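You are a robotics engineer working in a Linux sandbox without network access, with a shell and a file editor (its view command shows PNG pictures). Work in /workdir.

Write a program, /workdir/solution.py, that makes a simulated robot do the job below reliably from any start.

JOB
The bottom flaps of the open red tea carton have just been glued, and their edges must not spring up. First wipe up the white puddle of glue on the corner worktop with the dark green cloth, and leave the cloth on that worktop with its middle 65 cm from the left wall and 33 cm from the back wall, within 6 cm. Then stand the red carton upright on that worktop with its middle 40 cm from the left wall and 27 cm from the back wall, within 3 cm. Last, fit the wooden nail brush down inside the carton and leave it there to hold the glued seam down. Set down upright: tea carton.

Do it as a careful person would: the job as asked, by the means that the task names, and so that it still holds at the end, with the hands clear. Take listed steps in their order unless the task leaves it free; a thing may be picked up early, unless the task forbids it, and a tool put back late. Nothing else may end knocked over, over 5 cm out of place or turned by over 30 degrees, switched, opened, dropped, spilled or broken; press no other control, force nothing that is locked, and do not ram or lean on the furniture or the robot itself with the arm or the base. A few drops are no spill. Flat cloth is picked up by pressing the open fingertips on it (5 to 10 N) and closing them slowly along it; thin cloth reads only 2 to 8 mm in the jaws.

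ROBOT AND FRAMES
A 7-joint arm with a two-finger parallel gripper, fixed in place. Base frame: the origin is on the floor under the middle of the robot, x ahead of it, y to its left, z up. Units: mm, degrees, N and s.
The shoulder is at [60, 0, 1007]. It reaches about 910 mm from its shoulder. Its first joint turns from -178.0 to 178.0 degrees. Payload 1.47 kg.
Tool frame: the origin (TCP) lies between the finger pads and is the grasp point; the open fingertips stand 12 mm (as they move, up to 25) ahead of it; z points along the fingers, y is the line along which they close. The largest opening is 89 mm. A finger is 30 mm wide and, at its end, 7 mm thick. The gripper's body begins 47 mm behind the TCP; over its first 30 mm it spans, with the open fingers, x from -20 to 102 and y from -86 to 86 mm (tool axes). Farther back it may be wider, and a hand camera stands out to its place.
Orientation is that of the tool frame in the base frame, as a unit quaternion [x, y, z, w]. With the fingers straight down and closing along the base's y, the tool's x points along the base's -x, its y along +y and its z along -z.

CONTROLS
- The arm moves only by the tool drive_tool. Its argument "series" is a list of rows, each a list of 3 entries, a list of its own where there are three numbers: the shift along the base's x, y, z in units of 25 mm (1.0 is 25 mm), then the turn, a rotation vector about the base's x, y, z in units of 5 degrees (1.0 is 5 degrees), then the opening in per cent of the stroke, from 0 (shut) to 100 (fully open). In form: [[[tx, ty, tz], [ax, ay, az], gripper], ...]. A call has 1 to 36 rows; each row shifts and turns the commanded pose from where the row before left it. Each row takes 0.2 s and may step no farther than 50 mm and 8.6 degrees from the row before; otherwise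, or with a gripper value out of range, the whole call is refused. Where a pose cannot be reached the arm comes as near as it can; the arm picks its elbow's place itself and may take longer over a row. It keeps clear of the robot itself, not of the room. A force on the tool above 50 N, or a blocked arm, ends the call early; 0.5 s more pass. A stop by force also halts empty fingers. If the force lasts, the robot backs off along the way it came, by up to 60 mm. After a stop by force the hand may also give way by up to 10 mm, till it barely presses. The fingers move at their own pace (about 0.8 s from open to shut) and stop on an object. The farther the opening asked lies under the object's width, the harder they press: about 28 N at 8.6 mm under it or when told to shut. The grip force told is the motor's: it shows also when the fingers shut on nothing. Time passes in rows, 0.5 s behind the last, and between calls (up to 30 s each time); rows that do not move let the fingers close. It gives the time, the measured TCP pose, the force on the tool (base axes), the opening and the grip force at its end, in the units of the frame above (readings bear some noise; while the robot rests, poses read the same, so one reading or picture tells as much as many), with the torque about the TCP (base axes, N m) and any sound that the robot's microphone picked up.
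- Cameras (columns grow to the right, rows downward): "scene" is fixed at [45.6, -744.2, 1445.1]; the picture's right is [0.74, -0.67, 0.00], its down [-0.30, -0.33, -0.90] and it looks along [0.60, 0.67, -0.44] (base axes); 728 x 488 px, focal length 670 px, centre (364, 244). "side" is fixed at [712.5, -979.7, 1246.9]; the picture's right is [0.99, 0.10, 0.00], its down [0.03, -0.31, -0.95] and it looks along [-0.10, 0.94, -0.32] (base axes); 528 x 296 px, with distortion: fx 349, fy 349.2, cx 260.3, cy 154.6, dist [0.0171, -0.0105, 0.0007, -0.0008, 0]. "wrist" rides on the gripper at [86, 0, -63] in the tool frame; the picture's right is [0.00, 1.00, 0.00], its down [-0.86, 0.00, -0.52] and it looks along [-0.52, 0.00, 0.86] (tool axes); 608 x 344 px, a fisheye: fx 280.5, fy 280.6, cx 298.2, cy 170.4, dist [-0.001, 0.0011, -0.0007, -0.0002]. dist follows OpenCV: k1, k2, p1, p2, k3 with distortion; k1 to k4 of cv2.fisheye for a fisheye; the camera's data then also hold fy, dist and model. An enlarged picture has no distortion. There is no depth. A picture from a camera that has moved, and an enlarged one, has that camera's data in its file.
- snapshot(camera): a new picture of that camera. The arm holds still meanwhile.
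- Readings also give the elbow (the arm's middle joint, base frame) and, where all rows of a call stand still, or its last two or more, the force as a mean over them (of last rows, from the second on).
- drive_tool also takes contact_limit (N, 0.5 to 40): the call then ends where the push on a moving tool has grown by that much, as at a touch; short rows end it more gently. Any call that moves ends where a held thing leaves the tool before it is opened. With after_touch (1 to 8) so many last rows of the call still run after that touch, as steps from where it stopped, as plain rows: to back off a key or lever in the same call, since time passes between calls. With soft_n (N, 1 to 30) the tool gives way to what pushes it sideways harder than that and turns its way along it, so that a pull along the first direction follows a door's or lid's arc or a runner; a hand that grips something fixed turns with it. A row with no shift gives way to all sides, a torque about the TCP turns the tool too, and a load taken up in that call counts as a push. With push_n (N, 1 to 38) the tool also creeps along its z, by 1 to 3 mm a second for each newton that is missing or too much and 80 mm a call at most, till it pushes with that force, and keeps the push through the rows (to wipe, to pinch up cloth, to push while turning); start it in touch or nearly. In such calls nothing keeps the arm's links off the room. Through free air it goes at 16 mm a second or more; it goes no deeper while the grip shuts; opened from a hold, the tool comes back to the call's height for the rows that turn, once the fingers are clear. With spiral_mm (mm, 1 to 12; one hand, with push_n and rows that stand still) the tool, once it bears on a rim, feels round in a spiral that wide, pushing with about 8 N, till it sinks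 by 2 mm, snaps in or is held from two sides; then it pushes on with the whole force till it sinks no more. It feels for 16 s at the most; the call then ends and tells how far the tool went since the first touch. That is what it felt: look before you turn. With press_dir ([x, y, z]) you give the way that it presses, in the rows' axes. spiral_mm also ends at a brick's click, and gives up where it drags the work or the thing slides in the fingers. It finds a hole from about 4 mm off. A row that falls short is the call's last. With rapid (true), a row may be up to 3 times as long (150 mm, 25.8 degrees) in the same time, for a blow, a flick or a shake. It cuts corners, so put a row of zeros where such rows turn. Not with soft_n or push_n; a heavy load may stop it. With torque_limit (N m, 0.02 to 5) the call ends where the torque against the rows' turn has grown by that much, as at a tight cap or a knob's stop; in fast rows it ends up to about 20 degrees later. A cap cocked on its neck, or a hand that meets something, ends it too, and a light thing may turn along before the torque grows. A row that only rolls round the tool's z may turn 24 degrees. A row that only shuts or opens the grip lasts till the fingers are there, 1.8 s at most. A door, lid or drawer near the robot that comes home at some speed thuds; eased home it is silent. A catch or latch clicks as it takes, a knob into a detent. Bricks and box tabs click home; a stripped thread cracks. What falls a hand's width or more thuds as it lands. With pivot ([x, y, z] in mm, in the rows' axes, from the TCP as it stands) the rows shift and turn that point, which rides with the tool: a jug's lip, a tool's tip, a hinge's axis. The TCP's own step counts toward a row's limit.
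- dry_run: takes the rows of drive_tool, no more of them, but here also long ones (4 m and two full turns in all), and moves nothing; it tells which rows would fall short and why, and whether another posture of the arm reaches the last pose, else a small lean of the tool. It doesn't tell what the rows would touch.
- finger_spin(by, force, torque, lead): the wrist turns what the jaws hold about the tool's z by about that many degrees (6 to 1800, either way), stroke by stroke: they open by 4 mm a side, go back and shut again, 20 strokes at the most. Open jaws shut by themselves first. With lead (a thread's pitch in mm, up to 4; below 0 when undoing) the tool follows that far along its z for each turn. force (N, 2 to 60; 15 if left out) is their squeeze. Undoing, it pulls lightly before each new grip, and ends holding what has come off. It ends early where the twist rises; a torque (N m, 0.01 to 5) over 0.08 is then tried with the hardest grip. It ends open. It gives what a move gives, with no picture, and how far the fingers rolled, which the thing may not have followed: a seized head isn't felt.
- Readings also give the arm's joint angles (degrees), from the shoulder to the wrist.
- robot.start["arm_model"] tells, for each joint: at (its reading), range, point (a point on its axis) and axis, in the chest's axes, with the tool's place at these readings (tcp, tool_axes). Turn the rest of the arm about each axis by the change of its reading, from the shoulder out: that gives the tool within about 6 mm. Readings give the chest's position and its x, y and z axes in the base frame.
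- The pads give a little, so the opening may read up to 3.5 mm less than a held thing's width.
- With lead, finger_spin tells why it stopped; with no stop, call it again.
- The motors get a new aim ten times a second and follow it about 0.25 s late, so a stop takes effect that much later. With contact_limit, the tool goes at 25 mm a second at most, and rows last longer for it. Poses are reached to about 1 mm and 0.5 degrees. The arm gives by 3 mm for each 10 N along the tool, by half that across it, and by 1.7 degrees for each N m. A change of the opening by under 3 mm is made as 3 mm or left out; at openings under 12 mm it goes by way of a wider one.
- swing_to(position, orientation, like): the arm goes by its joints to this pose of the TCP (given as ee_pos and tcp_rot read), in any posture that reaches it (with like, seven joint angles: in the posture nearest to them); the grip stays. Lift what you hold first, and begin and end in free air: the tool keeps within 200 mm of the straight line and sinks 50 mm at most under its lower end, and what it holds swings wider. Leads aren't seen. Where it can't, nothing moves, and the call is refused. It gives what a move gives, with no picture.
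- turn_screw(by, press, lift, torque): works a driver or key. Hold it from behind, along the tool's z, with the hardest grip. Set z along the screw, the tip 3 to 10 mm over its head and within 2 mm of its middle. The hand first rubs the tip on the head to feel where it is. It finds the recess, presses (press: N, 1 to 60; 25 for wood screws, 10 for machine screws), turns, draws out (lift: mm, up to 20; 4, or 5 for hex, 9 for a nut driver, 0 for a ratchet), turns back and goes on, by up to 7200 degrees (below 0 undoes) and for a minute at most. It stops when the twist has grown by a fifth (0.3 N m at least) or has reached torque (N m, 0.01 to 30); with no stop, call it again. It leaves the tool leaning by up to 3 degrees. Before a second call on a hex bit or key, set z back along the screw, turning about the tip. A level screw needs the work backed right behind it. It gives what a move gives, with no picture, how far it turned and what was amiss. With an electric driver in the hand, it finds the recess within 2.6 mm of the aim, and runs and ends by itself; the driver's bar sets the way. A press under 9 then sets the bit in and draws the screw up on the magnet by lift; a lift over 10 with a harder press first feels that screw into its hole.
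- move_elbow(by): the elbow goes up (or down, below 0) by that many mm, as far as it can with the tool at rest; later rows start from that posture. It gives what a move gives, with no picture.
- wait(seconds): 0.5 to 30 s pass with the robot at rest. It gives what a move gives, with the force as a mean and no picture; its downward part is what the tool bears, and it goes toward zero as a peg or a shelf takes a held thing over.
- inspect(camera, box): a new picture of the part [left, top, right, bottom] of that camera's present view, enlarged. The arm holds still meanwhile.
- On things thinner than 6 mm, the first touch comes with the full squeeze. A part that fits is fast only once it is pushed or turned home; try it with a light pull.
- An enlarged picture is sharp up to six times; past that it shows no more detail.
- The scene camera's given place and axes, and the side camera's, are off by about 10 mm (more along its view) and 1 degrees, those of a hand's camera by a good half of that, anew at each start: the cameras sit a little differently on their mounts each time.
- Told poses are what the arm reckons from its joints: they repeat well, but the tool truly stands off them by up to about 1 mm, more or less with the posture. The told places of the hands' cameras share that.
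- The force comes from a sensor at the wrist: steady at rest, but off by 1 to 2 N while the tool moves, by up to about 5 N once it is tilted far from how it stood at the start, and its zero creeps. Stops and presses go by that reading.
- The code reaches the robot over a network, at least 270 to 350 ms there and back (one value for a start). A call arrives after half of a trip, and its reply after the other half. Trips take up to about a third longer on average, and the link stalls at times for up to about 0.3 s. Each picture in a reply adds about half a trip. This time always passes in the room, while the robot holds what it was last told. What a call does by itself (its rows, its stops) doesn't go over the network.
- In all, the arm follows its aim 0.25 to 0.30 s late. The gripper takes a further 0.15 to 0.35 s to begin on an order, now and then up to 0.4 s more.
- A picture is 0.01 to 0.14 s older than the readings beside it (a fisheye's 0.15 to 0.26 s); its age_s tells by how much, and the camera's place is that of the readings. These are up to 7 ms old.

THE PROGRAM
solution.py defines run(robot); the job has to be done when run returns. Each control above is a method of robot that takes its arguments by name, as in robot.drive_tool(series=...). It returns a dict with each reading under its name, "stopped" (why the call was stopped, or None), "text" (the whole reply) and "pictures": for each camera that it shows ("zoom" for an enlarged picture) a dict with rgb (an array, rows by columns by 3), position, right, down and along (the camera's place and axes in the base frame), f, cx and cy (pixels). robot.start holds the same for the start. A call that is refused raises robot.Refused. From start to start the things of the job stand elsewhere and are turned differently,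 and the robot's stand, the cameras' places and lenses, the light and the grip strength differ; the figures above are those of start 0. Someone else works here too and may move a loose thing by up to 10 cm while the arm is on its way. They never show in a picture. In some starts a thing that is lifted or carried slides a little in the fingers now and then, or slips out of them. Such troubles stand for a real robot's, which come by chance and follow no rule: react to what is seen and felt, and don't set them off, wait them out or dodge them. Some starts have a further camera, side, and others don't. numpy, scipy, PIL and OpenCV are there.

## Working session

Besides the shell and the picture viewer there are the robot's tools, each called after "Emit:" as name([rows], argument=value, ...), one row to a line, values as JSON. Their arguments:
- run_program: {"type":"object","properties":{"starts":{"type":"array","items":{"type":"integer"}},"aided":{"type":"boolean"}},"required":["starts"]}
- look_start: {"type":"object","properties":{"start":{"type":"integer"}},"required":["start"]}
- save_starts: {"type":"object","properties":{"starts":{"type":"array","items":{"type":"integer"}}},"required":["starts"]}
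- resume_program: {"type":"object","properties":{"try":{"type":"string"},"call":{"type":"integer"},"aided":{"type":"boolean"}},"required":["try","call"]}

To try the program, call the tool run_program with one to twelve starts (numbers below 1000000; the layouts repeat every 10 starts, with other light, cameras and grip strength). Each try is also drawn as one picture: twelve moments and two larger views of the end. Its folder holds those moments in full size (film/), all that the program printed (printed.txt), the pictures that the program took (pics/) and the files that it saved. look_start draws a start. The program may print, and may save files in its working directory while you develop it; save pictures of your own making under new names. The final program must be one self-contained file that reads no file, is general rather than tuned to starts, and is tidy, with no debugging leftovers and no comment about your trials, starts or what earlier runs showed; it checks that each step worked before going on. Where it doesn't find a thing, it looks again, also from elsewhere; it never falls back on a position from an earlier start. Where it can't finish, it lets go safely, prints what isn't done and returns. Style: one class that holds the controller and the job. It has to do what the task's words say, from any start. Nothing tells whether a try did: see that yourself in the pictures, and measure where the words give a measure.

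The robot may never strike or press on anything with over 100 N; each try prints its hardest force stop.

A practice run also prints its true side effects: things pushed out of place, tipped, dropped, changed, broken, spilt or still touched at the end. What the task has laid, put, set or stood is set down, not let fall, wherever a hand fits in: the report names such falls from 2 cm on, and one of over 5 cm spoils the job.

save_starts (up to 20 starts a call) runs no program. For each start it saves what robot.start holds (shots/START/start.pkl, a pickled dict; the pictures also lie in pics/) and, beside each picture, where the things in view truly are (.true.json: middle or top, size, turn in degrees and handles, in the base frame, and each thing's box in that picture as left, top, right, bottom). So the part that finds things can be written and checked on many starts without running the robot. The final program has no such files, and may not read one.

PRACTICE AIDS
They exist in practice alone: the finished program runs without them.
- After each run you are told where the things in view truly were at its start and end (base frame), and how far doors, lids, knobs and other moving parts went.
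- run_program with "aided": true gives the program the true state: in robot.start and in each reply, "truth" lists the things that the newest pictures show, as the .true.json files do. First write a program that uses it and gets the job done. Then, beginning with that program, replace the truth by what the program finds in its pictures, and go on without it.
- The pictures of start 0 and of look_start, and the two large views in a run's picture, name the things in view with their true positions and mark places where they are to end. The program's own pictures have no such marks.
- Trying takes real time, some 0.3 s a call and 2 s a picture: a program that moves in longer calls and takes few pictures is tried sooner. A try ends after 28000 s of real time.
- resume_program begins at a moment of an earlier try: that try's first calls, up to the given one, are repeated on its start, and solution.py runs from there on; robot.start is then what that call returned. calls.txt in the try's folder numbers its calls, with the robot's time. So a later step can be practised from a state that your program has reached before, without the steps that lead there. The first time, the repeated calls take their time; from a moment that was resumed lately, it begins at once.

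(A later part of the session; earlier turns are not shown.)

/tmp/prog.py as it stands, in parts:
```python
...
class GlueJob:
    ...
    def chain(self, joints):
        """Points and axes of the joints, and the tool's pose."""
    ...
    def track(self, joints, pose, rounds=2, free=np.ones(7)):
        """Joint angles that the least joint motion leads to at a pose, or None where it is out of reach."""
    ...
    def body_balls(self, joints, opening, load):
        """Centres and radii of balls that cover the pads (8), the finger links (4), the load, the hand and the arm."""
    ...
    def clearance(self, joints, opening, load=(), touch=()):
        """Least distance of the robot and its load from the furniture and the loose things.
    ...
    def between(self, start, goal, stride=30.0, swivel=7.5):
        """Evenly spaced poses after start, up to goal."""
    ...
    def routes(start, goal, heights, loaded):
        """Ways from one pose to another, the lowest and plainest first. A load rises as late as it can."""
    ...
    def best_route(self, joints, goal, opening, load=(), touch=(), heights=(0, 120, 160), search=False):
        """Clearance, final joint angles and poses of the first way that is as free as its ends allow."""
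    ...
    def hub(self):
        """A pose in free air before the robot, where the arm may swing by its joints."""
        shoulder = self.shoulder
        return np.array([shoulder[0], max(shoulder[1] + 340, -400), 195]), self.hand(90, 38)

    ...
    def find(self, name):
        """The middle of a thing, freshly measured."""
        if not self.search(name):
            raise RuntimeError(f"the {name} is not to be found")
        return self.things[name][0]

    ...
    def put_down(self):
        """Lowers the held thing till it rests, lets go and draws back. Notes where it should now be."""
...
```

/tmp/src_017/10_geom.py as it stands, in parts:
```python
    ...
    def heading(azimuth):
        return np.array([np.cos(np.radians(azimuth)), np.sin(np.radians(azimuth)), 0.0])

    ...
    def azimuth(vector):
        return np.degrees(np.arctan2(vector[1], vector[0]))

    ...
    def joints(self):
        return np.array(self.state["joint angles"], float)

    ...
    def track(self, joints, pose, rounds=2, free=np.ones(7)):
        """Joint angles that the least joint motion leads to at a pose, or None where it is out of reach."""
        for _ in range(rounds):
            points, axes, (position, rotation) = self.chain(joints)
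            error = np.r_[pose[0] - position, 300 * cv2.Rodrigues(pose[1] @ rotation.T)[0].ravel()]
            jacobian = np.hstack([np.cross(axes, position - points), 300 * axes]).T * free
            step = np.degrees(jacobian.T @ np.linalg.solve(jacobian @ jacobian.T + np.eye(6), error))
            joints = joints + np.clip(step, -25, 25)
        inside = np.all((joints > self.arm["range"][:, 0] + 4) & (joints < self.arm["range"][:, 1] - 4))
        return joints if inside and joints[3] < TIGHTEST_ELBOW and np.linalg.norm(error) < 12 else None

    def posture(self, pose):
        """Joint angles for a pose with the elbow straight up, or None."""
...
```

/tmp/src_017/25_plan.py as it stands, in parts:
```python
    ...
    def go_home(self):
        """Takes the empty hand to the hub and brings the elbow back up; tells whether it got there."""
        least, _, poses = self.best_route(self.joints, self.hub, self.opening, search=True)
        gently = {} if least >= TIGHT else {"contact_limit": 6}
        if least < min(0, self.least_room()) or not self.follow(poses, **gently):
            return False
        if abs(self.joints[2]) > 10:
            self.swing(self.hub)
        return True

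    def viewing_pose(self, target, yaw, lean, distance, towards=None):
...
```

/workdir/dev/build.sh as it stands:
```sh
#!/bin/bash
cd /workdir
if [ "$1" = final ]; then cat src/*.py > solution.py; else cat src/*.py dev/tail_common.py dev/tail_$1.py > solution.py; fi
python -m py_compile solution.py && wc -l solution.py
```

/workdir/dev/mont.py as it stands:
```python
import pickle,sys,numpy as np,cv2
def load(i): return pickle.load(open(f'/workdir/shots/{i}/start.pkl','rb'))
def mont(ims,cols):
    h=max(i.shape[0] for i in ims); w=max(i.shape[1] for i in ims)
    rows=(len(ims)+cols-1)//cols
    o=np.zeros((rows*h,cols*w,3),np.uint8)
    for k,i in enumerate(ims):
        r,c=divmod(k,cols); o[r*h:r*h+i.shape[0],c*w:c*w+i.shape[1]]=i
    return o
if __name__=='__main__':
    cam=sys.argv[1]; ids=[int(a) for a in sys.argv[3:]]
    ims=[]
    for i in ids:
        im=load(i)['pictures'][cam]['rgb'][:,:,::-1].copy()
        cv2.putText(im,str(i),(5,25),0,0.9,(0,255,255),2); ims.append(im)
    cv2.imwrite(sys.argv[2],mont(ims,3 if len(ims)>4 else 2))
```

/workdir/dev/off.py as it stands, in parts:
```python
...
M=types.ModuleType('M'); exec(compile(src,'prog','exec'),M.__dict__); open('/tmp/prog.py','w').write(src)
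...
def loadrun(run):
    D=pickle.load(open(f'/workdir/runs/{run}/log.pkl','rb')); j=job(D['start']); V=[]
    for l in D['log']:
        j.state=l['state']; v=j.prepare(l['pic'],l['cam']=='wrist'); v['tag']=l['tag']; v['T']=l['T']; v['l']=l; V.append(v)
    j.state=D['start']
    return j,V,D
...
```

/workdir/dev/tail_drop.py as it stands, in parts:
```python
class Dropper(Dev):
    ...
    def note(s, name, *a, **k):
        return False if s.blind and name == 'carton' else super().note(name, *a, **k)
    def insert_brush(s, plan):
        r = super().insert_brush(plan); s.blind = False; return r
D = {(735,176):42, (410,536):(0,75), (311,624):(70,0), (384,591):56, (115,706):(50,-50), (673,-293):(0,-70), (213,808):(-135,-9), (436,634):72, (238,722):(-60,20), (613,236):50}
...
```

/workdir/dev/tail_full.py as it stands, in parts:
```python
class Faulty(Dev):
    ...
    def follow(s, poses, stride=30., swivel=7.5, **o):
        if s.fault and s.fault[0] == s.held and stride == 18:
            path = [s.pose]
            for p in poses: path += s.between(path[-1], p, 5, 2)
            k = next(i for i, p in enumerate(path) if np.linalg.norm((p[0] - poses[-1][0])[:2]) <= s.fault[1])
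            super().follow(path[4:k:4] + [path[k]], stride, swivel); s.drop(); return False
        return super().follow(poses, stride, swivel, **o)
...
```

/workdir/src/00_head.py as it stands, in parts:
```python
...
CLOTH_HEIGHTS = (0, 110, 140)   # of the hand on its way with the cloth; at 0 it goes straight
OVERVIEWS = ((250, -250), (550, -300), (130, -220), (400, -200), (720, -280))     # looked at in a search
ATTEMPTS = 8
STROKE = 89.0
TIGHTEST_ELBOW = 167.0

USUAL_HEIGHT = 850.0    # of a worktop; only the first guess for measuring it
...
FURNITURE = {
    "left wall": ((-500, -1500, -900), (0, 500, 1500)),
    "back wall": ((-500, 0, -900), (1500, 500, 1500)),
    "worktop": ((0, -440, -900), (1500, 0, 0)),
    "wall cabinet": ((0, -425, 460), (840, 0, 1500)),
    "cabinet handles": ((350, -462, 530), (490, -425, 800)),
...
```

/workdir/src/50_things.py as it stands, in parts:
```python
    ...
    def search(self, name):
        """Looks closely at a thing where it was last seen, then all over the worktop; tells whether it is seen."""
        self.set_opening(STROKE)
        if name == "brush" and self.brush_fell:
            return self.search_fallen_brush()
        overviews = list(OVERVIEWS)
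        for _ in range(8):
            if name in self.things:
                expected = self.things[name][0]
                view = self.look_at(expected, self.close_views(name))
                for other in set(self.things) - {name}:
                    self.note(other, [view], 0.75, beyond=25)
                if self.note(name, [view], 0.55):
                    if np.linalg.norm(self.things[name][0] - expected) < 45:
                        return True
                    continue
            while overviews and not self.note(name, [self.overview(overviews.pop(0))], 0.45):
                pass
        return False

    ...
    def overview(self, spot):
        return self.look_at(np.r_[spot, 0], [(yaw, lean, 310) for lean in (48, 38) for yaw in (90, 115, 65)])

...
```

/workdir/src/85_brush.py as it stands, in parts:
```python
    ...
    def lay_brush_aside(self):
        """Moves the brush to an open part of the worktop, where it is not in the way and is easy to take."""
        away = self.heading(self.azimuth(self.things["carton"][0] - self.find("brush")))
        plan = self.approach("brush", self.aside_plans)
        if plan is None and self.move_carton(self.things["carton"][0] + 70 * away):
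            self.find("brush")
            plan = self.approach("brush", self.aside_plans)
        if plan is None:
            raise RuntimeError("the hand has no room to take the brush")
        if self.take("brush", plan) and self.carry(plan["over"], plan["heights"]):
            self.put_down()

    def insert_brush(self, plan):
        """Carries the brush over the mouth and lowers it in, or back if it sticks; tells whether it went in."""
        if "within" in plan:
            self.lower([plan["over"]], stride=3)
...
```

```bash
cd /workdir && uniq -c runs/020_start6/trace.txt | tail -40 | cut -c1-220; cat dev/off.py | head -60; cat dev/feas0.py
```

```text
      1   #122 drive17 {'contact_limit': 3} t319 p[219, -212, 44] yaw90 tilt[15, 0] J[82, 37, -9, 82, -2, 49, 31] F[-0.2, 0.1, 0.1] w57.6 
      1   #123 drive8  t322 p[219, -212, 44] yaw90 tilt[15, 0] J[82, 37, -9, 82, -2, 49, 31] F[-0.2, 0.2, -0.2] w36.0 
      1   #124 drive5  t324 p[219, -212, 66] yaw90 tilt[15, 0] J[82, 36, -9, 80, -3, 52, 31] F[0.0, 0.0, -0.7] w36.0 
      1 < lift:brush True 
      1 < take:brush True 
      1   #125 drive24  t330 p[591, -185, 66] yaw90 tilt[15, 0] J[51, 24, -13, 99, 10, 42, -11] F[-0.3, 0.4, -0.3] w36.0 
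      1 < carry True 
      1   #126 drive16 {'contact_limit': 3} t333 p[591, -184, 44] yaw90 tilt[15, 0] J[51, 26, -12, 100, 10, 39, -11] F[-0.2, 0.1, 0.5] w36.0 stopped in row 13: the force on the tool changed by as much as was asked; the c
      1   #127 drive5  t335 p[591, -185, 44] yaw90 tilt[15, 0] J[51, 26, -12, 100, 10, 40, -11] F[-0.5, 0.0, 0.1] w45.6 
      1   #128 drive10  t338 p[591, -201, 108] yaw90 tilt[15, 0] J[51, 18, -13, 100, 7, 47, -9] F[-0.5, 0.3, -0.6] w45.6 
      1 < put_down None 
      1 < lay_brush_aside None 
      1   #129 drive3  t340 p[591, -201, 107] yaw90 tilt[15, 0] J[51, 18, -13, 100, 7, 47, -9] F[-0.3, 0.1, -0.3] w88.8 
      1   #130 drive5  t342 p[591, -246, 142] yaw90 tilt[30, 0] J[52, 1, -12, 124, 7, 26, -11] F[-0.3, 0.4, -0.3] w88.8 
      1   #131 look 31 search:brush
      1 < search:brush True [590.0, -172.6, 17.0] yaw 90 up 0.00 TRUE ([590.8, -173.1, 18.0], -89.95)
      1 < choose:brush {grip:([589.7, -211.0, 43.4], arr3)} cost 0
      1   #132 drive3  t345 p[591, -246, 142] yaw90 tilt[30, 0] J[52, 1, -12, 124, 7, 26, -11] F[-0.3, 0.5, -0.2] w58.0 
      1   #133 drive6  t348 p[590, -223, 87] yaw90 tilt[15, 0] J[51, 16, -12, 108, 6, 42, -9] F[-0.5, 0.1, 0.2] w58.0 
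      1   #134 look 32 is_still_there:brush
      1 < is_still_there:brush True 
      1   #135 drive16 {'contact_limit': 3} t352 p[590, -210, 44] yaw90 tilt[15, 0] J[50, 21, -11, 107, 8, 38, -10] F[-0.3, 0.3, 0.2] w58.0 
      1   #136 drive8  t356 p[590, -210, 44] yaw90 tilt[15, 0] J[50, 21, -11, 107, 8, 38, -10] F[-0.1, 0.3, 0.4] w36.0 
      1   #137 drive5  t358 p[590, -210, 66] yaw90 tilt[15, 0] J[50, 20, -11, 106, 8, 41, -10] F[-0.2, 0.1, -0.9] w36.0 
      1 < lift:brush True 
      1 < take:brush True 
      1 < width 36.0
      1   #138 drive36  t366 p[385, -278, 130] yaw181 tilt[0, 15] J[48, 15, 8, 98, 14, 65, -85] F[-0.2, 0.0, -0.2] w36.0 
      1   #139 drive7  t368 p[300, -278, 130] yaw181 tilt[0, 15] J[54, 19, 12, 93, 11, 64, -75] F[-0.1, 0.3, -0.7] w36.0 
      1 < carry True 
      1   #140 drive8 {'contact_limit': 3} t371 p[291, -279, 113] yaw181 tilt[0, 5] J[60, 23, 10, 89, 1, 67, -66] F[-0.3, -0.3, -0.5] w36.0 
      1   #141 drive11 {'contact_limit': 3} t374 p[274, -280, 112] yaw181 tilt[0, -15] J[72, 33, 7, 72, -16, 84, -55] F[-0.1, -0.2, -0.6] w36.0 
      1   #142 drive10 {'contact_limit': 3} t376 p[251, -279, 109] yaw180 tilt[0, -32] J[83, 50, 2, 46, -27, 103, -53] F[-0.3, -0.2, -0.5] w36.0 
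      1   #143 drive5  t378 p[252, -279, 109] yaw180 tilt[0, -32] J[83, 50, 2, 46, -27, 103, -53] F[-0.7, -0.3, 0.1] w45.6 
      1   #144 drive8  t381 p[252, -280, 158] yaw180 tilt[1, -32] J[85, 62, -4, 18, -25, 118, -61] F[-0.6, -0.1, 0.1] w45.6 
      1 < insert_brush True 
      1   #145 drive3  t383 p[252, -280, 158] yaw181 tilt[1, -32] J[85, 61, -4, 20, -24, 117, -61] F[0.0, -0.2, 0.0] w88.8 
    225 < go_home False 
      1 < search:carton False 
      1 < go_home False 
import sys,glob,pickle,numpy as np,cv2,types
sys.path.insert(0,'/workdir/dev')
from room import truth
from mont import mont,load
src=''.join(open(f).read() for f in sorted(glob.glob('/workdir/src/*.py')))
M=types.ModuleType('M'); exec(compile(src,'prog','exec'),M.__dict__); open('/tmp/prog.py','w').write(src)
UP=M.UP
def job(start):
    r=types.SimpleNamespace(start=start); return M.GlueJob(r)
def trueframe(j,T):
    w=T['corner worktop']; j.axes=j.turn(w['yaw']*UP); j.origin=np.array(w['top'])-j.axes@[430,-230,0]
    j.furniture={n:((np.add(a,b))/2,np.eye(3),np.subtract(b,a)*1.) for n,(a,b) in M.FURNITURE.items()}
def show(im): return (255*np.clip(np.nan_to_num(im)/255.,0,1)**0.7).astype(np.uint8)[:,:,::-1].copy()
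def loadrun(run):
    D=pickle.load(open(f'/workdir/runs/{run}/log.pkl','rb')); j=job(D['start']); V=[]
    for l in D['log']:
        j.state=l['state']; v=j.prepare(l['pic'],l['cam']=='wrist'); v['tag']=l['tag']; v['T']=l['T']; v['l']=l; V.append(v)
    j.state=D['start']
    return j,V,D
RUNS=['011_start6','011_start9']+['012_start%d'%i for i in (0,1,2,3,4,5,7,8,11,13)]
def trueroom(j,T,p):
    w=T['corner worktop']; A=j.turn(w['yaw']*UP); O=np.array(w['top'])-A@[430,-230,0]
    return (j.origin+j.axes@p-O)@A
def calibrated(run):
    j,V,D=loadrun(run); j.face_the_worktop()
    F=[j.prepare(D['start']['pictures']['wrist'])]+[v for v in V if v['tag']=='first' and v['on_hand']]
    p=j.calibrate(F,j.find_puddle(F)); C=[v for v in V if v['tag']=='cal']; p=j.calibrate(F+C,p)
    return j,V,F,C,p
def plot(panels,out='/workdir/view/a.png',W=1000,H=190):
    ims=[]
    for name,curves in panels.items():
        im=np.full((H,W,3),255,np.uint8); x0=min(c[0].min() for c in curves); x1=max(c[0].max() for c in curves)
        y0=min(np.nanmin(c[1]) for c in curves); y1=max(np.nanmax(c[1]) for c in curves)
        X=lambda x:(x-x0)/(x1-x0)*(W-1); Y=lambda y:(y1-y)/(y1-y0)*(H-16)+2
        st=20 if x1-x0<300 else 100
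        for x in np.arange(np.ceil(x0/st)*st,x1,st): cv2.line(im,(int(X(x)),0),(int(X(x)),H),(220,220,220)); cv2.putText(im,'%d'%x,(int(X(x)),H-3),0,.4,(0,0,0))
        cv2.line(im,(0,int(Y(0))),(W,int(Y(0))),(150,150,150))
        for k,(x,y) in enumerate(curves):
            ok=np.isfinite(y); cv2.polylines(im,[np.c_[X(x[ok]),Y(y[ok])].astype(np.int32)],False,[int(c) for c in np.random.RandomState(k).randint(0,220,3)],1,cv2.LINE_AA)
        cv2.putText(im,'%s  %.2f..%.2f'%(name,y0,y1),(5,14),0,.5,(0,0,200)); ims.append(im)
    cv2.imwrite(out,np.vstack(ims))
def full(run):
    j,V,F,C,p=calibrated(run); B=[v for v in V if v['tag']=='brush'][:1]; p=j.find_walls(F+C+B,p); return j,V,F,C,p
def tp(j,v,n):
    t=v['T'][{'carton':'tea box','brush':'nail brush'}[n]]; return j.to_room(t['centre']),t['yaw']-j.azimuth(j.axes[:,0])
from off import *
import time,itertools,sys
from multiprocessing import Pool
def setup(i):
    st=pickle.load(open(f'/workdir/shots/{i}/start.pkl','rb')); T=truth(i); j=job(st); trueframe(j,T)
    for n,k in (('carton','tea box'),('brush','nail brush'),('cloth','dark green cloth')):
        p=j.to_room(T[k]['centre']); p[2]=M.SIZES[n][2]/2
        j.things[n]=(p,j.turn((T[k].get('yaw',0)-T['corner worktop']['yaw'])*UP),M.SIZES[n]*1)
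    j.things['cloth']=(M.CLOTH_GOAL+22*UP,np.eye(3),M.SIZES['cloth'])
    return j
def valid(j,n):
    p,R,s=j.things[n]; pts=p+(np.array(list(itertools.product(np.linspace(-.5,.5,9),np.linspace(-.5,.5,5),[0])))*s)@R.T
    if pts[:,0].min()<3 or pts[:,1].min()<-438 or pts[:,1].max()>-90: return False
    for m,(q,Q,t) in j.things.items():
        if m!=n and (np.abs((pts-q)@Q)[:,:2]<t[:2]/2+5).all(1).any(): return False
    return True
def displace(j,n,rng):
    old=j.things[n]
    for _ in range(100):
        j.things[n]=(old[0]+j.heading(rng.uniform(0,360))*rng.uniform(30,100),j.turn(rng.uniform(-30,30)*UP)@old[1],old[2])
        if valid(j,n): return
    j.things[n]=old
def desc(j,n,plan):
    if plan is None: return 'NONE'
    y,t=j.yaw_and_tilt(plan['grip'][1]); y2,t2=j.yaw_and_tilt(plan['down'][-1][1])
    return 'yaw%.0f t%.0f->%.0f t%.0f c%.0f'%(y,np.linalg.norm(t),y2,np.linalg.norm(t2),plan['cost'])
```

```bash
cd /workdir && cat > /tmp/stuck.py <<'E'
from off import *
j,V,D=loadrun('020_start6'); l=V[-1]['l']
j.axes,j.origin=l['axes'],l['origin']; j.things=dict(l['things']); del j.things['brush']
j.furniture={n:((np.add(a,b))/2,np.eye(3),np.subtract(b,a)*1.) for n,(a,b) in M.FURNITURE.items()}
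J=np.array([85,61,-4,20,-24,117,-61.]); print(j.chain(J)[2], j.arm['range'])
def parts(J,o):
    c,r=j.body_balls(J,o,()); out={}
    for n,(m,R,s) in {**j.furniture,**j.things}.items():
        ou=np.abs((c-m)@R)-s/2; g=np.linalg.norm(np.maximum(ou,0),axis=1)+np.minimum(ou.max(1),0)-r; out[n]=(round(g.min()),g.argmin())
    return out
print(parts(J,89)); print(j.clearance(J,89))
print(j.best_route(J,j.hub,89,search=True))
s=j.chain(J)[2]
for poses in j.routes(s,j.hub,(0,120,160),False):
    K=J; pose=s; out=[]
    for g in poses:
        for st in j.between(pose,g,stride=20):
            K=j.track(K,st) if K is not None else None
            out.append(None if K is None else round(j.clearance(K,89)))
        pose=g
    print(out)
E
dev/py /tmp/stuck.py
```

```text
(array([ 252.45688254, -279.49630729,  154.62826526]), array([[-0.85143332, -0.0144275 ,  0.52426443],
       [-0.01431414,  0.99988848,  0.00426956],
       [-0.52426759, -0.00386917, -0.85154483]])) [[-175.  175.]
 [-116.  118.]
 [-175.  175.]
 [  -3.  181.]
 [-175.  175.]
 [ -95.  178.]
 [-175.  175.]]
{'left wall': (79, np.int64(37)), 'back wall': (194, np.int64(11)), 'worktop': (138, np.int64(6)), 'wall cabinet': (11, np.int64(34)), 'cabinet handles': (143, np.int64(31)), 'things along the back wall': (167, np.int64(6)), 'things on the next worktop': (425, np.int64(42)), 'cloth': (325, np.int64(42)), 'carton': (62, np.int64(6))}
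11.155897269113098
(-inf, None, None)
[11, None, None, None, None, None, None, None, None, None, None, None, None, None, None, None, None, None, None, None, None]
[11, None, None, None, None, None, None, None, None, None, None, None, None, None, None, None, None, None, None, None, None, None, None, None, None, None, None, None, None, None, None, None, None, None, None, None]
[11, None, None, None, None, None, None, None, None, None, None, None, None, None, None, None, None, None, None, None, None, None, None, None, None, None, None, None]
[11, None, None, None, None, None, None, None, None, None, None, None, None, None, None, None, None, None, None, None, None, None, None, None, None, None, None, None]
[11, None, None, None, None, None, None, None, None, None, None, None, None, None, None, None, None, None, None, None, None, None, None, None, None, None, None, None, None, None, None, None, None, None, None, None]
[6, None, None, None, None, None, None, None, None, None, None, None, None, None, None, None, None, None, None, None, None]
[6, None, None, None, None, None, None, None, None, None, None, None, None, None, None, None, None, None, None, None, None, None, None, None, None, None, None, None, None, None, None, None, None, None, None, None]
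[6, None, None, None, None, None, None, None, None, None, None, None, None, None, None, None, None, None, None, None, None, None, None, None, None, None, None, None]
[6, None, None, None, None, None, None, None, None, None, None, None, None, None, None, None, None, None, None, None, None, None, None, None, None, None, None, None]
[6, None, None, None, None, None, None, None, None, None, None, None, None, None, None, None, None, None, None, None, None, None, None, None, None, None, None, None, None, None, None, None, None, None, None, None]
[11, None, None, None, None, None, None, None, None, None, None, None, None, None, None, None, None, None, None, None, None, None, None]
[11, None, None, None, None, None, None, None, None, None, None, None, None, None, None, None, None, None, None, None, None, None, None, None, None, None, None, None, None, None, None, None, None, None, None, None, None, None]
[11, None, None, None, None, None, None, None, None, None, None, None, None, None, None, None, None, None, None, None, None, None, None, None, None, None, None, None, None, None]
[11, None, None, None, None, None, None, None, None, None, None, None, None, None, None, None, None, None, None, None, None, None, None, None, None, None, None, None, None, None]
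[11, None, None, None, None, None, None, None, None, None, None, None, None, None, None, None, None, None, None, None, None, None, None, None, None, None, None, None, None, None, None, None, None, None, None, None, None, None]
[None, None, None, None, None, None, None, None, None, None, None, None, None, None, None, None, None, None, None, None, None, None, None, None, None]
[None, None, None, None, None, None, None, None, None, None, None, None, None, None, None, None, None, None, None, None, None, None, None, None, None, None, None, None, None, None, None, None, None, None, None, None, None, None, None, None]
[None, None, None, None, None, None, None, None, None, None, None, None, None, None, None, None, None, None, None, None, None, None, None, None, None, None, None, None, None, None, None, None]
[None, None, None, None, None, None, None, None, None, None, None, None, None, None, None, None, None, None, None, None, None, None, None, None, None, None, None, None, None, None, None, None]
[None, None, None, None, None, None, None, None, None, None, None, None, None, None, None, None, None, None, None, None, None, None, None, None, None, None, None, None, None, None, None, None, None, None, None, None, None, None, None, None]
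```

```bash
cd /workdir && cat >> /tmp/stuck.py <<'E'
print('----', j.shoulder, j.hub[0])
st=j.between(s,j.hub,stride=20)
K=J.copy()
for p in st[:3]:
  for r in range(5):
    pts,ax,(pos,rot)=j.chain(K); err=np.r_[p[0]-pos,300*cv2.Rodrigues(p[1]@rot.T)[0].ravel()]
    jac=np.hstack([np.cross(ax,pos-pts),300*ax]).T
    step=np.degrees(jac.T@np.linalg.solve(jac@jac.T+np.eye(6),err)); K=K+np.clip(step,-25,25)
    print(r,round(np.linalg.norm(err),1),K.round())
E
dev/py /tmp/stuck.py | sed -n '/----/,$p'
```

```text
---- [ 541.32658572 -816.          157.91364334] [ 541.32658572 -400.          195.        ]
0 35.0 [ 78.  86.  13.  -5. -49. 142. -86.]
1 245.2 [ 85.  70.  19.  -6. -42. 130. -61.]
2 53.5 [ 86.  75.  14.  -9. -46. 127. -63.]
3 4.7 [ 86.  75.  15.  -8. -46. 126. -63.]
4 0.0 [ 86.  75.  15.  -8. -46. 126. -63.]
0 35.0 [ 88.  83.  13. -23. -48. 129. -64.]
1 5.6 [ 87.  81.  13. -21. -48. 129. -63.]
2 0.2 [ 87.  81.  13. -21. -47. 129. -63.]
3 0.0 [ 87.  81.  13. -21. -47. 129. -63.]
4 0.0 [ 87.  81.  13. -21. -47. 129. -63.]
0 35.0 [ 88.  86.  12. -31. -49. 130. -62.]
1 2.7 [ 88.  86.  12. -30. -49. 130. -62.]
2 0.0 [ 88.  86.  12. -30. -49. 130. -62.]
3 0.0 [ 88.  86.  12. -30. -49. 130. -62.]
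4 0.0 [ 88.  86.  12. -30. -49. 130. -62.]
```

```bash
cd /workdir && for r in runs/01[5-9]* runs/020*; do [ -f $r/trace.txt ] && python - "$r" <<'E'
import re,sys
t=open(sys.argv[1]+'/trace.txt').read()
J=[list(map(int,m.split(','))) for m in re.findall(r'J\[([^\]]*)\]',t)]
if J: print(sys.argv[1][5:],min(j[3] for j in J),max(j[3] for j in J),end=' | ')
E
done; cat dev/feas.py
```

```text
015_start1 70 158 | 015_start3 68 167 | 015_start4 76 164 | 015_start5 92 163 | 015_start6 45 163 | 015_start7 63 159 | 015_start8 59 158 | 016_start20 84 163 | 016_start21 71 158 | 016_start22 94 164 | 016_start23 66 166 | 016_start24 74 163 | 016_start25 93 163 | 016_start26 43 163 | 016_start27 65 159 | 016_start28 64 159 | 016_start29 104 167 | 017_start0 79 163 | 017_start1 70 158 | 017_start2 94 164 | 017_start4 44 164 | 017_start5 94 163 | 017_start7 55 164 | 017_start8 43 158 | 017_start9 104 168 | 018_start0 90 163 | 018_start1 83 166 | 018_start2 95 158 | 018_start3 67 165 | 018_start4 82 163 | 018_start5 94 161 | 018_start6 44 163 | 018_start7 72 158 | 018_start8 72 158 | 018_start9 104 167 | 019_start0 75 163 | 019_start1 68 158 | 019_start2 92 165 | 019_start3 68 167 | 019_start4 74 164 | 019_start5 91 163 | 019_start6 44 163 | 019_start7 50 158 | 019_start8 61 158 | 019_start9 93 166 | 020_start0 54 162 | 020_start1 45 160 | 020_start2 94 164 | 020_start3 68 167 | 020_start4 74 166 | 020_start5 93 166 | 020_start6 18 155 | 020_start7 68 159 | 020_start8 41 158 | 020_start9 109 167 | from off import *
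import time,itertools,sys
from multiprocessing import Pool
N=int(sys.argv[1])
def setup(i):
    st=pickle.load(open(f'/workdir/shots/{i}/start.pkl','rb')); T=truth(i); j=job(st); trueframe(j,T)
    for n,k in (('carton','tea box'),('brush','nail brush'),('cloth','dark green cloth')):
        p=j.to_room(T[k]['centre']); p[2]=M.SIZES[n][2]/2
        j.things[n]=(p,j.turn((T[k].get('yaw',0)-T['corner worktop']['yaw'])*UP),M.SIZES[n]*1)
    j.things['cloth']=(M.CLOTH_GOAL+22*UP,np.eye(3),M.SIZES['cloth'])
    return j
def valid(j,n):
    p,R,s=j.things[n]; pts=p+(np.array(list(itertools.product(np.linspace(-.5,.5,9),np.linspace(-.5,.5,5),[0])))*s)@R.T
    if pts[:,0].min()<3 or pts[:,1].min()<-438 or pts[:,1].max()>-90: return False
    for m,(q,Q,t) in j.things.items():
        if m!=n and (np.abs((pts-q)@Q)[:,:2]<t[:2]/2+5).all(1).any(): return False
    return True
def displace(j,n,rng):
    old=j.things[n]
    for _ in range(100):
        j.things[n]=(old[0]+j.heading(rng.uniform(0,360))*rng.uniform(30,100),j.turn(rng.uniform(-30,30)*UP)@old[1],old[2])
        if valid(j,n): return
    j.things[n]=old
def desc(j,n,plan):
    if plan is None: return 'NONE'
    y,t=j.yaw_and_tilt(plan['grip'][1]); y2,t2=j.yaw_and_tilt(plan['down'][-1][1])
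    return 'yaw%.0f t%.0f->%.0f t%.0f c%.0f'%(y,np.linalg.norm(t),y2,np.linalg.norm(t2),plan['cost'])
def one(i):
    rng=np.random.RandomState(i); out=[]; j=setup(i); t=time.time()
    s='%d carton %s'%(i,desc(j,'carton',j.choose('carton',j.carton_plans(*j.things['carton'][:2],M.CARTON_GOAL))))
    bad=[]
    for k in range(N):
        j=setup(i); displace(j,'carton',rng)
        if j.choose('carton',j.carton_plans(*j.things['carton'][:2],M.CARTON_GOAL)) is None:
            b=j.things.pop('brush'); ok=j.choose('carton',j.carton_plans(*j.things['carton'][:2],M.CARTON_GOAL)) is not None
            bad.append(('c',j.things['carton'][0][:2].round().tolist(),round(j.azimuth(j.things['carton'][1][:,0])),ok))
    for k in range(N+1):
        j=setup(i); j.things['carton']=(M.CARTON_GOAL+39*UP,j.turn(1*UP),M.SIZES['carton'])
        if k: displace(j,'brush',rng)
        t=time.time(); plan=j.choose('brush',j.brush_plans(*j.things['brush'][:2]))
        if k==0: s+=' | brush %s %.1fs'%(desc(j,'brush',plan),time.time()-t)
        if plan is None:
            ok=j.choose('brush',j.aside_plans(*j.things['brush'][:2])) is not None
            bad.append(('b',j.things['brush'][0][:2].round().tolist(),round(j.azimuth(j.things['brush'][1][:,0])),ok))
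    return s+' '+str(bad)
if __name__=='__main__':
    for r in Pool(2).map(one,range(10)): print(r)
```

```bash
cd /workdir && cp -r src /tmp/src_020 && python - <<'E'
import re
def sub(f,a,b):
    s=open(f).read(); assert s.count(a)==1,(f,a,s.count(a)); open(f,'w').write(s.replace(a,b))
sub('src/00_head.py',"TIGHTEST_ELBOW = 167.0\n","ELBOW_RANGE = (36.0, 167.0)     # short of the stretched and of the folded arm\n")
sub('src/10_geom.py',"""        inside = np.all((joints > self.arm["range"][:, 0] + 4) & (joints < self.arm["range"][:, 1] - 4))
        return joints if inside and joints[3] < TIGHTEST_ELBOW and np.linalg.norm(error) < 12 else None
""","""        inside = np.all((joints > self.arm["range"][:, 0] + 4) & (joints < self.arm["range"][:, 1] - 4))
        bent = ELBOW_RANGE[0] < joints[3] < ELBOW_RANGE[1]
        return joints if inside and bent and np.linalg.norm(error) < 12 else None
""")
sub('src/25_plan.py',"""        least, _, poses = self.best_route(self.joints, self.hub, self.opening, search=True)
        gently =""","""        least, _, poses = self.best_route(self.joints, self.hub, self.opening, search=True)
        position, rotation = self.pose
        if poses is None and position[2] > ABOVE_THINGS:
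            # At the edge of the arm's reach no way can be planned, so the hand first feels its way a little nearer.
            nearer = position + 45 * self.heading(self.azimuth(self.hub[0] - position))
            self.follow([(nearer, rotation)], stride=5, contact_limit=4)
            least, _, poses = self.best_route(self.joints, self.hub, self.opening, search=True)
        gently =""")
sub('src/00_head.py',"OVERVIEWS =","ABOVE_THINGS = 115.0            # height from which the open hand passes over every loose thing\nOVERVIEWS =")
sub('src/85_brush.py',"""            self.put_down()
        return False

    def feel""","""            self.put_down()
        self.find("carton")
        return False

    def feel""")
E
cat > /tmp/D.py <<'E'
E
dev/build.sh drop; OMP_NUM_THREADS=1 dev/py dev/feas.py 6
```

```text
1457 solution.py
0 carton yaw92 t25->92 t25 c0 | brush yaw111 t15->181 t32 c0 0.9s []
1 carton yaw92 t25->92 t25 c0 | brush yaw126 t15->181 t32 c0 0.5s []
2 carton yaw92 t25->92 t25 c0 | brush yaw6 t15->1 t32 c0 0.6s []
3 carton yaw92 t25->92 t25 c0 | brush yaw199 t38->181 t12 c14 1.1s []
4 carton yaw92 t25->92 t25 c0 | brush yaw215 t15->181 t32 c0 0.6s []
5 carton yaw92 t25->92 t25 c0 | brush yaw-22 t15->1 t32 c0 0.6s []
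6 carton yaw92 t34->92 t34 c1 | brush yaw181 t15->181 t32 c0 0.6s []
7 carton yaw92 t25->92 t25 c0 | brush yaw42 t15->1 t32 c0 0.6s []
8 carton yaw92 t25->92 t25 c0 | brush yaw56 t15->181 t32 c0 0.6s [('c', [81.0, -187.0], -26, False)]
9 carton yaw92 t25->92 t25 c0 | brush yaw204 t15->181 t32 c0 0.7s []
```

```bash
cd /workdir && nproc && sed -e 's/rng.uniform(30,100)/rng.uniform(55,100)/; s/rng.uniform(-30,30)/rng.uniform(-10,10)/' dev/feas.py > dev/feas2.py && (OMP_NUM_THREADS=1 nohup dev/py dev/feas2.py 40 > /tmp/feas2.out 2>&1 &) ; echo started
```

```text
2
started
```

Emit:
run_program(starts=[2,6], aided=true)

```text
start 2: the program ran to its end; ended at 250 s after 104 calls; force stops 0; side effects: none; picture: runs/021_start2/film.png
truly, at the start (base frame, mm): dark green cloth middle [311.0, 400.0, 863.0], its own corners [[300.0, 474.0, 855.0], [301.0, 460.0, 861.0], [330.0, 465.0, 855.0], [265.0, 449.0, 864.0]], 29% lying open; corner worktop top [502.0, 382.0, 850.0], turned -45.0 degrees; tea box middle [311.0, 624.0, 889.0], turned -45.0 degrees; nail brush middle [208.0, 496.0, 867.0], turned 141.0 degrees
truly, at the end (base frame, mm): dark green cloth middle [587.0, 157.0, 863.0], its own corners [[581.0, 232.0, 857.0], [576.0, 222.0, 863.0], [607.0, 221.0, 856.0], [540.0, 208.0, 866.0]], 29% lying open; corner worktop top [502.0, 382.0, 850.0], turned -45.0 degrees; tea box middle [500.0, 328.0, 889.0], turned -45.0 degrees; nail brush middle [208.0, 497.0, 867.0], turned 142.0 degrees; right black switch middle [619.0, 567.0, 999.0], turned to -6.0 degrees (shut -6.0, open 6.0); left black switch middle [602.0, 584.0, 999.0], turned to -6.0 degrees (shut -6.0, open 6.0); baking paper box middle [468.0, 621.0, 874.0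], turned -45.0 degrees
truly, parts that move: right black switch turns from -6 (shut) to 6 (open) degrees: -6 at the start, -6 to -6 on the way, -6 at the end; left black switch turns from -6 (shut) to 6 (open) degrees: -6 at the start, -6 to -6 on the way, -6 at the end; night light switch turns from -8 (shut) to 8 (open) degrees: -8 at the start, -8 to -8 on the way, -8 at the end; spray bottle trigger turns from 0 (shut) to 20 (open) degrees: -0 at the start, -0 to -0 on the way, -0 at the end
Stopped: the carton is not to be found. Not done: fitting the brush into the carton; the last check of the cloth's and the carton's place.

start 6: the program ran to its end; ended at 406 s after 145 calls; force stops 0; side effects: none; picture: runs/021_start6/film.png
truly, at the start (base frame, mm): dark green cloth middle [205.0, 506.0, 863.0], its own corners [[194.0, 580.0, 855.0], [195.0, 566.0, 861.0], [224.0, 571.0, 855.0], [159.0, 555.0, 864.0]], 29% lying open; corner worktop top [396.0, 488.0, 850.0], turned -45.0 degrees; tea box middle [213.0, 808.0, 889.0], turned -45.0 degrees; nail brush middle [282.0, 620.0, 867.0], turned -44.0 degrees
truly, at the end (base frame, mm): dark green cloth middle [484.0, 264.0, 863.0], its own corners [[472.0, 340.0, 856.0], [473.0, 328.0, 863.0], [507.0, 326.0, 854.0], [438.0, 313.0, 866.0]], 29% lying open; corner worktop top [396.0, 488.0, 850.0], turned -45.0 degrees; tea box middle [243.0, 573.0, 889.0], turned -43.0 degrees; nail brush middle [252.0, 566.0, 870.0], turned -45.0 degrees; right black switch middle [513.0, 673.0, 999.0], turned to -6.0 degrees (shut -6.0, open 6.0); night light switch middle [757.0, 382.0, 996.0], turned to -8.0 degrees (shut -8.0, open 8.0); left black switch middle [496.0, 690.0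, 999.0], turned to -6.0 degrees (shut -6.0, open 6.0); night light middle [777.0, 402.0, 1020.0], turned -45.0 degrees; bottle top middle [693.0, 85.0, 857.0], turned -45.0 degrees
truly, parts that move: night light switch turns from -8 (shut) to 8 (open) degrees: -8 at the start, -8 to -8 on the way, -8 at the end; right black switch turns from -6 (shut) to 6 (open) degrees: -6 at the start, -6 to -6 on the way, -6 at the end; left black switch turns from -6 (shut) to 6 (open) degrees: -6 at the start, -6 to -6 on the way, -6 at the end
The job is done.
```

```bash
cd /workdir && uniq -c runs/021_start2/trace.txt | tail -70 | cut -c1-190
```

```text
      1   #51 drive19 {'contact_limit': 3} t124 p[164, -285, 74] yaw99 tilt[25, -4] J[47, 12, 25, 117, -36, 36, 43] F[1.0, 0.3, -0.9] w27.5 
      1   #52 drive6  t126 p[165, -285, 74] yaw99 tilt[25, -4] J[47, 12, 25, 118, -36, 35, 44] F[1.7, 0.0, -0.8] w4.0 
      1   #53 drive4  t128 p[164, -285, 92] yaw99 tilt[25, -4] J[47, 11, 26, 116, -33, 38, 41] F[1.3, 0.3, -2.7] w4.0 
      1 < lift:carton True 
      1 < take:carton True 
      1   #54 drive24  t134 p[533, -273, 92] yaw92 tilt[24, -7] J[21, 5, 10, 126, -4, 24, -13] F[0.9, 0.4, -2.4] w4.0 
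      1 < carry True 
      1   #55 drive14 {'contact_limit': 3} t137 p[533, -272, 74] yaw92 tilt[24, -7] J[21, 6, 9, 127, -6, 21, -12] F[1.1, 0.3, -0.7] w4.0 stopped in row 13: the force on the tool changed by a
      1   #56 drive4  t139 p[533, -272, 74] yaw92 tilt[24, -7] J[21, 6, 9, 127, -6, 21, -12] F[1.1, 0.4, -0.9] w23.9 
      1   #57 drive10  t142 p[525, -299, 133] yaw92 tilt[24, -7] J[21, -4, 10, 128, -1, 30, -15] F[0.8, 0.3, -0.4] w23.9 
      1 < put_down None 
      1   #58 drive3  t144 p[525, -299, 133] yaw92 tilt[24, -7] J[21, -4, 10, 128, -1, 30, -15] F[1.0, 0.2, -0.6] w88.7 
      1   #59 drive12  t148 p[469, -392, 135] yaw90 tilt[52, 0] J[62, -31, -23, 165, 32, -9, -43] F[1.5, 0.3, -1.3] w88.7 
      1   #60 look 18 search:carton
      1 < search:carton True [467.2, -269.6, 39.0] yaw 0 up 0.00 TRUE ([468.2, -272.1, 39.8], 0.13)
      1   #61 drive14  t152 p[143, -435, 143] yaw90 tilt[30, 0] J[27, -32, 54, 141, 14, 34, 27] F[1.2, 0.3, -0.9] w88.7 
      1   #62 look 19 search:brush
      1 < search:brush True [143.6, -359.0, 17.0] yaw 6 up 0.00 TRUE ([143.1, -360.5, 17.8], 186.13)
      1 < choose:brush {grip:([181.7, -354.9, 43.4], arr3)} cost 0
      1   #63 drive3  t156 p[143, -435, 143] yaw90 tilt[30, 0] J[27, -32, 54, 141, 14, 34, 27] F[1.1, 0.3, -0.7] w58.0 
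      1   #64 drive19  t160 p[193, -353, 86] yaw6 tilt[-2, 15] J[6, 11, 59, 117, 6, 54, 100] F[0.8, 0.3, 0.3] w58.0 
      1   #65 look 20 is_still_there:brush
      1 < is_still_there:brush True 
      1   #66 drive16 {'contact_limit': 3} t165 p[183, -355, 43] yaw6 tilt[-1, 15] J[10, 16, 57, 121, 2, 46, 103] F[0.7, 0.3, 0.0] w58.0 
      1   #67 drive8  t173 p[183, -355, 43] yaw6 tilt[-1, 15] J[10, 16, 57, 121, 2, 46, 103] F[0.7, 0.4, 0.3] w36.0 
      1   #68 drive5  t175 p[182, -355, 65] yaw6 tilt[-1, 15] J[9, 13, 58, 119, 4, 50, 102] F[0.8, 0.4, -0.4] w36.0 
      1 < lift:brush True 
      1 < take:brush True 
      1 < width 36.0
      1   #69 drive20  t180 p[437, -270, 130] yaw0 tilt[0, 15] J[-6, 23, 48, 95, -2, 71, 86] F[0.7, 0.6, -0.4] w36.0 
      1 < carry True 
      1   #70 drive8 {'contact_limit': 3} t182 p[434, -269, 125] yaw0 tilt[0, 11] J[-4, 22, 48, 96, -5, 70, 88] F[1.0, 0.2, 1.0] w36.0 stopped in row 4: the force on the tool changed by as m
      1   #71 drive3  t183 p[436, -270, 130] yaw0 tilt[0, 14] J[-5, 23, 48, 94, -2, 71, 86] F[0.9, 0.6, -0.2] w36.0 
      1   #72 drive23  t189 p[182, -356, 65] yaw6 tilt[-2, 15] J[6, 15, 61, 119, 2, 50, 104] F[0.8, 0.4, -0.1] w36.0 
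      1 < carry True 
      1   #73 drive16 {'contact_limit': 3} t192 p[181, -355, 43] yaw6 tilt[-2, 15] J[8, 17, 59, 120, 0, 47, 105] F[0.6, 0.3, 0.6] w36.0 stopped in row 14: the force on the tool changed by as
      1   #74 drive5  t194 p[181, -355, 43] yaw6 tilt[-2, 15] J[8, 17, 59, 120, 0, 47, 105] F[0.4, 0.4, 0.0] w46.4 
      1   #75 drive10  t197 p[198, -354, 106] yaw6 tilt[-2, 15] J[2, 9, 62, 116, 8, 57, 98] F[0.7, 0.6, 0.4] w46.4 
      1 < put_down None 
      1   #76 drive3  t199 p[199, -354, 106] yaw6 tilt[-2, 15] J[2, 9, 62, 116, 8, 57, 98] F[0.8, 0.5, 0.3] w88.7 
      1   #77 drive22  t204 p[397, -391, 136] yaw90 tilt[52, 0] J[59, -28, -2, 165, 49, -13, -42] F[1.7, 0.7, -1.3] w88.7 
      1   #78 look 21 search:carton
      1   #79 drive9  t208 p[250, -398, 172] yaw90 tilt[48, 0] J[20, -45, 53, 155, 47, 14, -9] F[1.7, 0.5, -1.6] w88.7 
      1   #80 look 22 search:carton
      1   #81 drive14  t212 p[550, -448, 172] yaw90 tilt[48, 0] J[25, -41, -8, 160, 44, 22, -63] F[1.8, 0.6, -1.5] w88.7 
      1   #82 look 23 search:carton
      1   #83 drive18  t218 p[130, -368, 172] yaw90 tilt[48, 0] J[17, -27, 60, 140, -16, 14, 52] F[2.0, 0.4, -1.2] w88.7 
      1   #84 look 24 search:carton
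      1   #85 drive13  t222 p[400, -348, 172] yaw90 tilt[48, 0] J[49, -25, -7, 156, -10, 1, 6] F[1.7, 0.7, -1.5] w88.7 
      1   #86 look 25 search:carton
      1   #87 drive14  t226 p[720, -429, 172] yaw90 tilt[48, 0] J[73, -42, -72, 138, -11, 22, -42] F[2.0, 0.4, -1.5] w88.7 
      1   #88 look 26 search:carton
      1   #89 drive19  t232 p[398, -392, 136] yaw91 tilt[52, 1] J[40, -28, -8, 167, -39, -12, 28] F[1.8, 0.4, -1.5] w88.7 
      1   #90 look 27 search:carton
      1   #91 drive4  t234 p[398, -391, 136] yaw90 tilt[52, 0] J[38, -28, -6, 167, -39, -13, 28] F[2.0, 0.4, -1.4] w88.7 
      1   #92 look 28 search:carton
      1   #93 drive4  t236 p[398, -392, 135] yaw90 tilt[52, 0] J[38, -28, -6, 167, -39, -13, 28] F[2.1, 0.3, -1.5] w88.7 
      1   #94 look 29 search:carton
      1   #95 drive4  t238 p[398, -391, 136] yaw90 tilt[52, 0] J[38, -28, -6, 167, -39, -13, 28] F[2.1, 0.1, -1.6] w88.7 
      1   #96 look 30 search:carton
      1   #97 drive4  t241 p[398, -392, 136] yaw90 tilt[52, 0] J[40, -28, -8, 166, -39, -12, 28] F[1.9, 0.4, -1.2] w88.7 
      1   #98 look 31 search:carton
      1   #99 drive4  t243 p[399, -392, 135] yaw91 tilt[52, 1] J[39, -28, -8, 167, -39, -13, 27] F[1.7, 0.4, -1.1] w88.7 
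      1   #100 look 32 search:carton
      1   #101 drive4  t245 p[398, -391, 136] yaw90 tilt[52, 0] J[38, -28, -6, 167, -39, -13, 28] F[1.9, 0.6, -1.2] w88.7 
      1   #102 look 33 search:carton
      1 < search:carton False 
      1   #103 drive7  t248 p[391, -400, 195] yaw90 tilt[38, 0] J[68, -40, -23, 152, -29, 30, 21] F[1.8, 0.3, -1.2] w88.7 
      1   #104 swing0  t250 p[390, -400, 194] yaw90 tilt[38, 0] J[45, -38, 0, 154, 0, 26, 0] F[1.5, 0.3, -1.0] w88.7 
      1 < go_home True 
```

```bash
cd /workdir && python - <<'E'
def sub(f,a,b):
    s=open(f).read(); assert s.count(a)==1,(f,a,s.count(a)); open(f,'w').write(s.replace(a,b))
sub('dev/tail_drop.py',"r = super().insert_brush(plan); s.blind = False; return r","s.blind = False; return super().insert_brush(plan)")
sub('src/50_things.py',"overviews = list(OVERVIEWS)\n","overviews = map(self.overview, OVERVIEWS)\n")
sub('src/50_things.py',"""            while overviews and not self.note(name, [self.overview(overviews.pop(0))], 0.45):
                pass
""","""            if not any(self.note(name, [view], 0.45) for view in overviews):
                break
""")
E
dev/build.sh drop; cat /tmp/feas2.out
```

```text
1457 solution.py
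0 carton yaw92 t25->92 t25 c0 | brush yaw111 t15->181 t32 c0 1.0s [('b', [34.0, -318.0], 106, False), ('b', [41.0, -347.0], 104, False), ('b', [34.0, -327.0], 103, False)]
1 carton yaw92 t25->92 t25 c0 | brush yaw126 t15->181 t32 c0 0.6s []
2 carton yaw92 t25->92 t25 c0 | brush yaw6 t15->1 t32 c0 0.7s []
3 carton yaw92 t25->92 t25 c0 | brush yaw199 t38->181 t12 c14 1.3s [('b', [86.0, -123.0], 16, False), ('b', [127.0, -120.0], 6, False), ('b', [102.0, -124.0], 7, False)]
4 carton yaw92 t25->92 t25 c0 | brush yaw215 t15->181 t32 c0 0.8s []
5 carton yaw92 t25->92 t25 c0 | brush yaw-22 t15->1 t32 c0 0.7s []
6 carton yaw92 t34->92 t34 c1 | brush yaw181 t15->181 t32 c0 0.7s [('b', [242.0, -125.0], -3, False)]
7 carton yaw92 t25->92 t25 c0 | brush yaw42 t15->1 t32 c0 0.7s []
8 carton yaw92 t25->92 t25 c0 | brush yaw56 t15->181 t32 c0 0.7s []
9 carton yaw92 t25->92 t25 c0 | brush yaw204 t15->181 t32 c0 0.8s [('b', [68.0, -268.0], -162, True)]
```

Emit:
run_program(starts=[2], aided=true)

```text
start 2: the program ran to its end; ended at 318 s after 119 calls; force stops 0; side effects: none; picture: runs/022_start2/film.png
truly, at the start (base frame, mm): dark green cloth middle [311.0, 400.0, 863.0], its own corners [[300.0, 474.0, 855.0], [301.0, 460.0, 861.0], [330.0, 465.0, 855.0], [265.0, 449.0, 864.0]], 29% lying open; corner worktop top [502.0, 382.0, 850.0], turned -45.0 degrees; tea box middle [311.0, 624.0, 889.0], turned -45.0 degrees; nail brush middle [208.0, 496.0, 867.0], turned 141.0 degrees
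truly, at the end (base frame, mm): dark green cloth middle [587.0, 157.0, 863.0], its own corners [[578.0, 233.0, 857.0], [577.0, 221.0, 863.0], [608.0, 220.0, 855.0], [541.0, 207.0, 867.0]], 29% lying open; corner worktop top [502.0, 382.0, 850.0], turned -45.0 degrees; tea box middle [449.0, 375.0, 889.0], turned -45.0 degrees; nail brush middle [464.0, 364.0, 870.0], turned 135.0 degrees; right black switch middle [619.0, 567.0, 999.0], turned to -6.0 degrees (shut -6.0, open 6.0); left black switch middle [602.0, 584.0, 999.0], turned to -6.0 degrees (shut -6.0, open 6.0); baking paper box middle [468.0, 621.0, 874.0], turned -45.0 degrees
truly, parts that move: right black switch turns from -6 (shut) to 6 (open) degrees: -6 at the start, -6 to -6 on the way, -6 at the end; left black switch turns from -6 (shut) to 6 (open) degrees: -6 at the start, -6 to -6 on the way, -6 at the end; night light switch turns from -8 (shut) to 8 (open) degrees: -8 at the start, -8 to -8 on the way, -8 at the end
The job is done.
```

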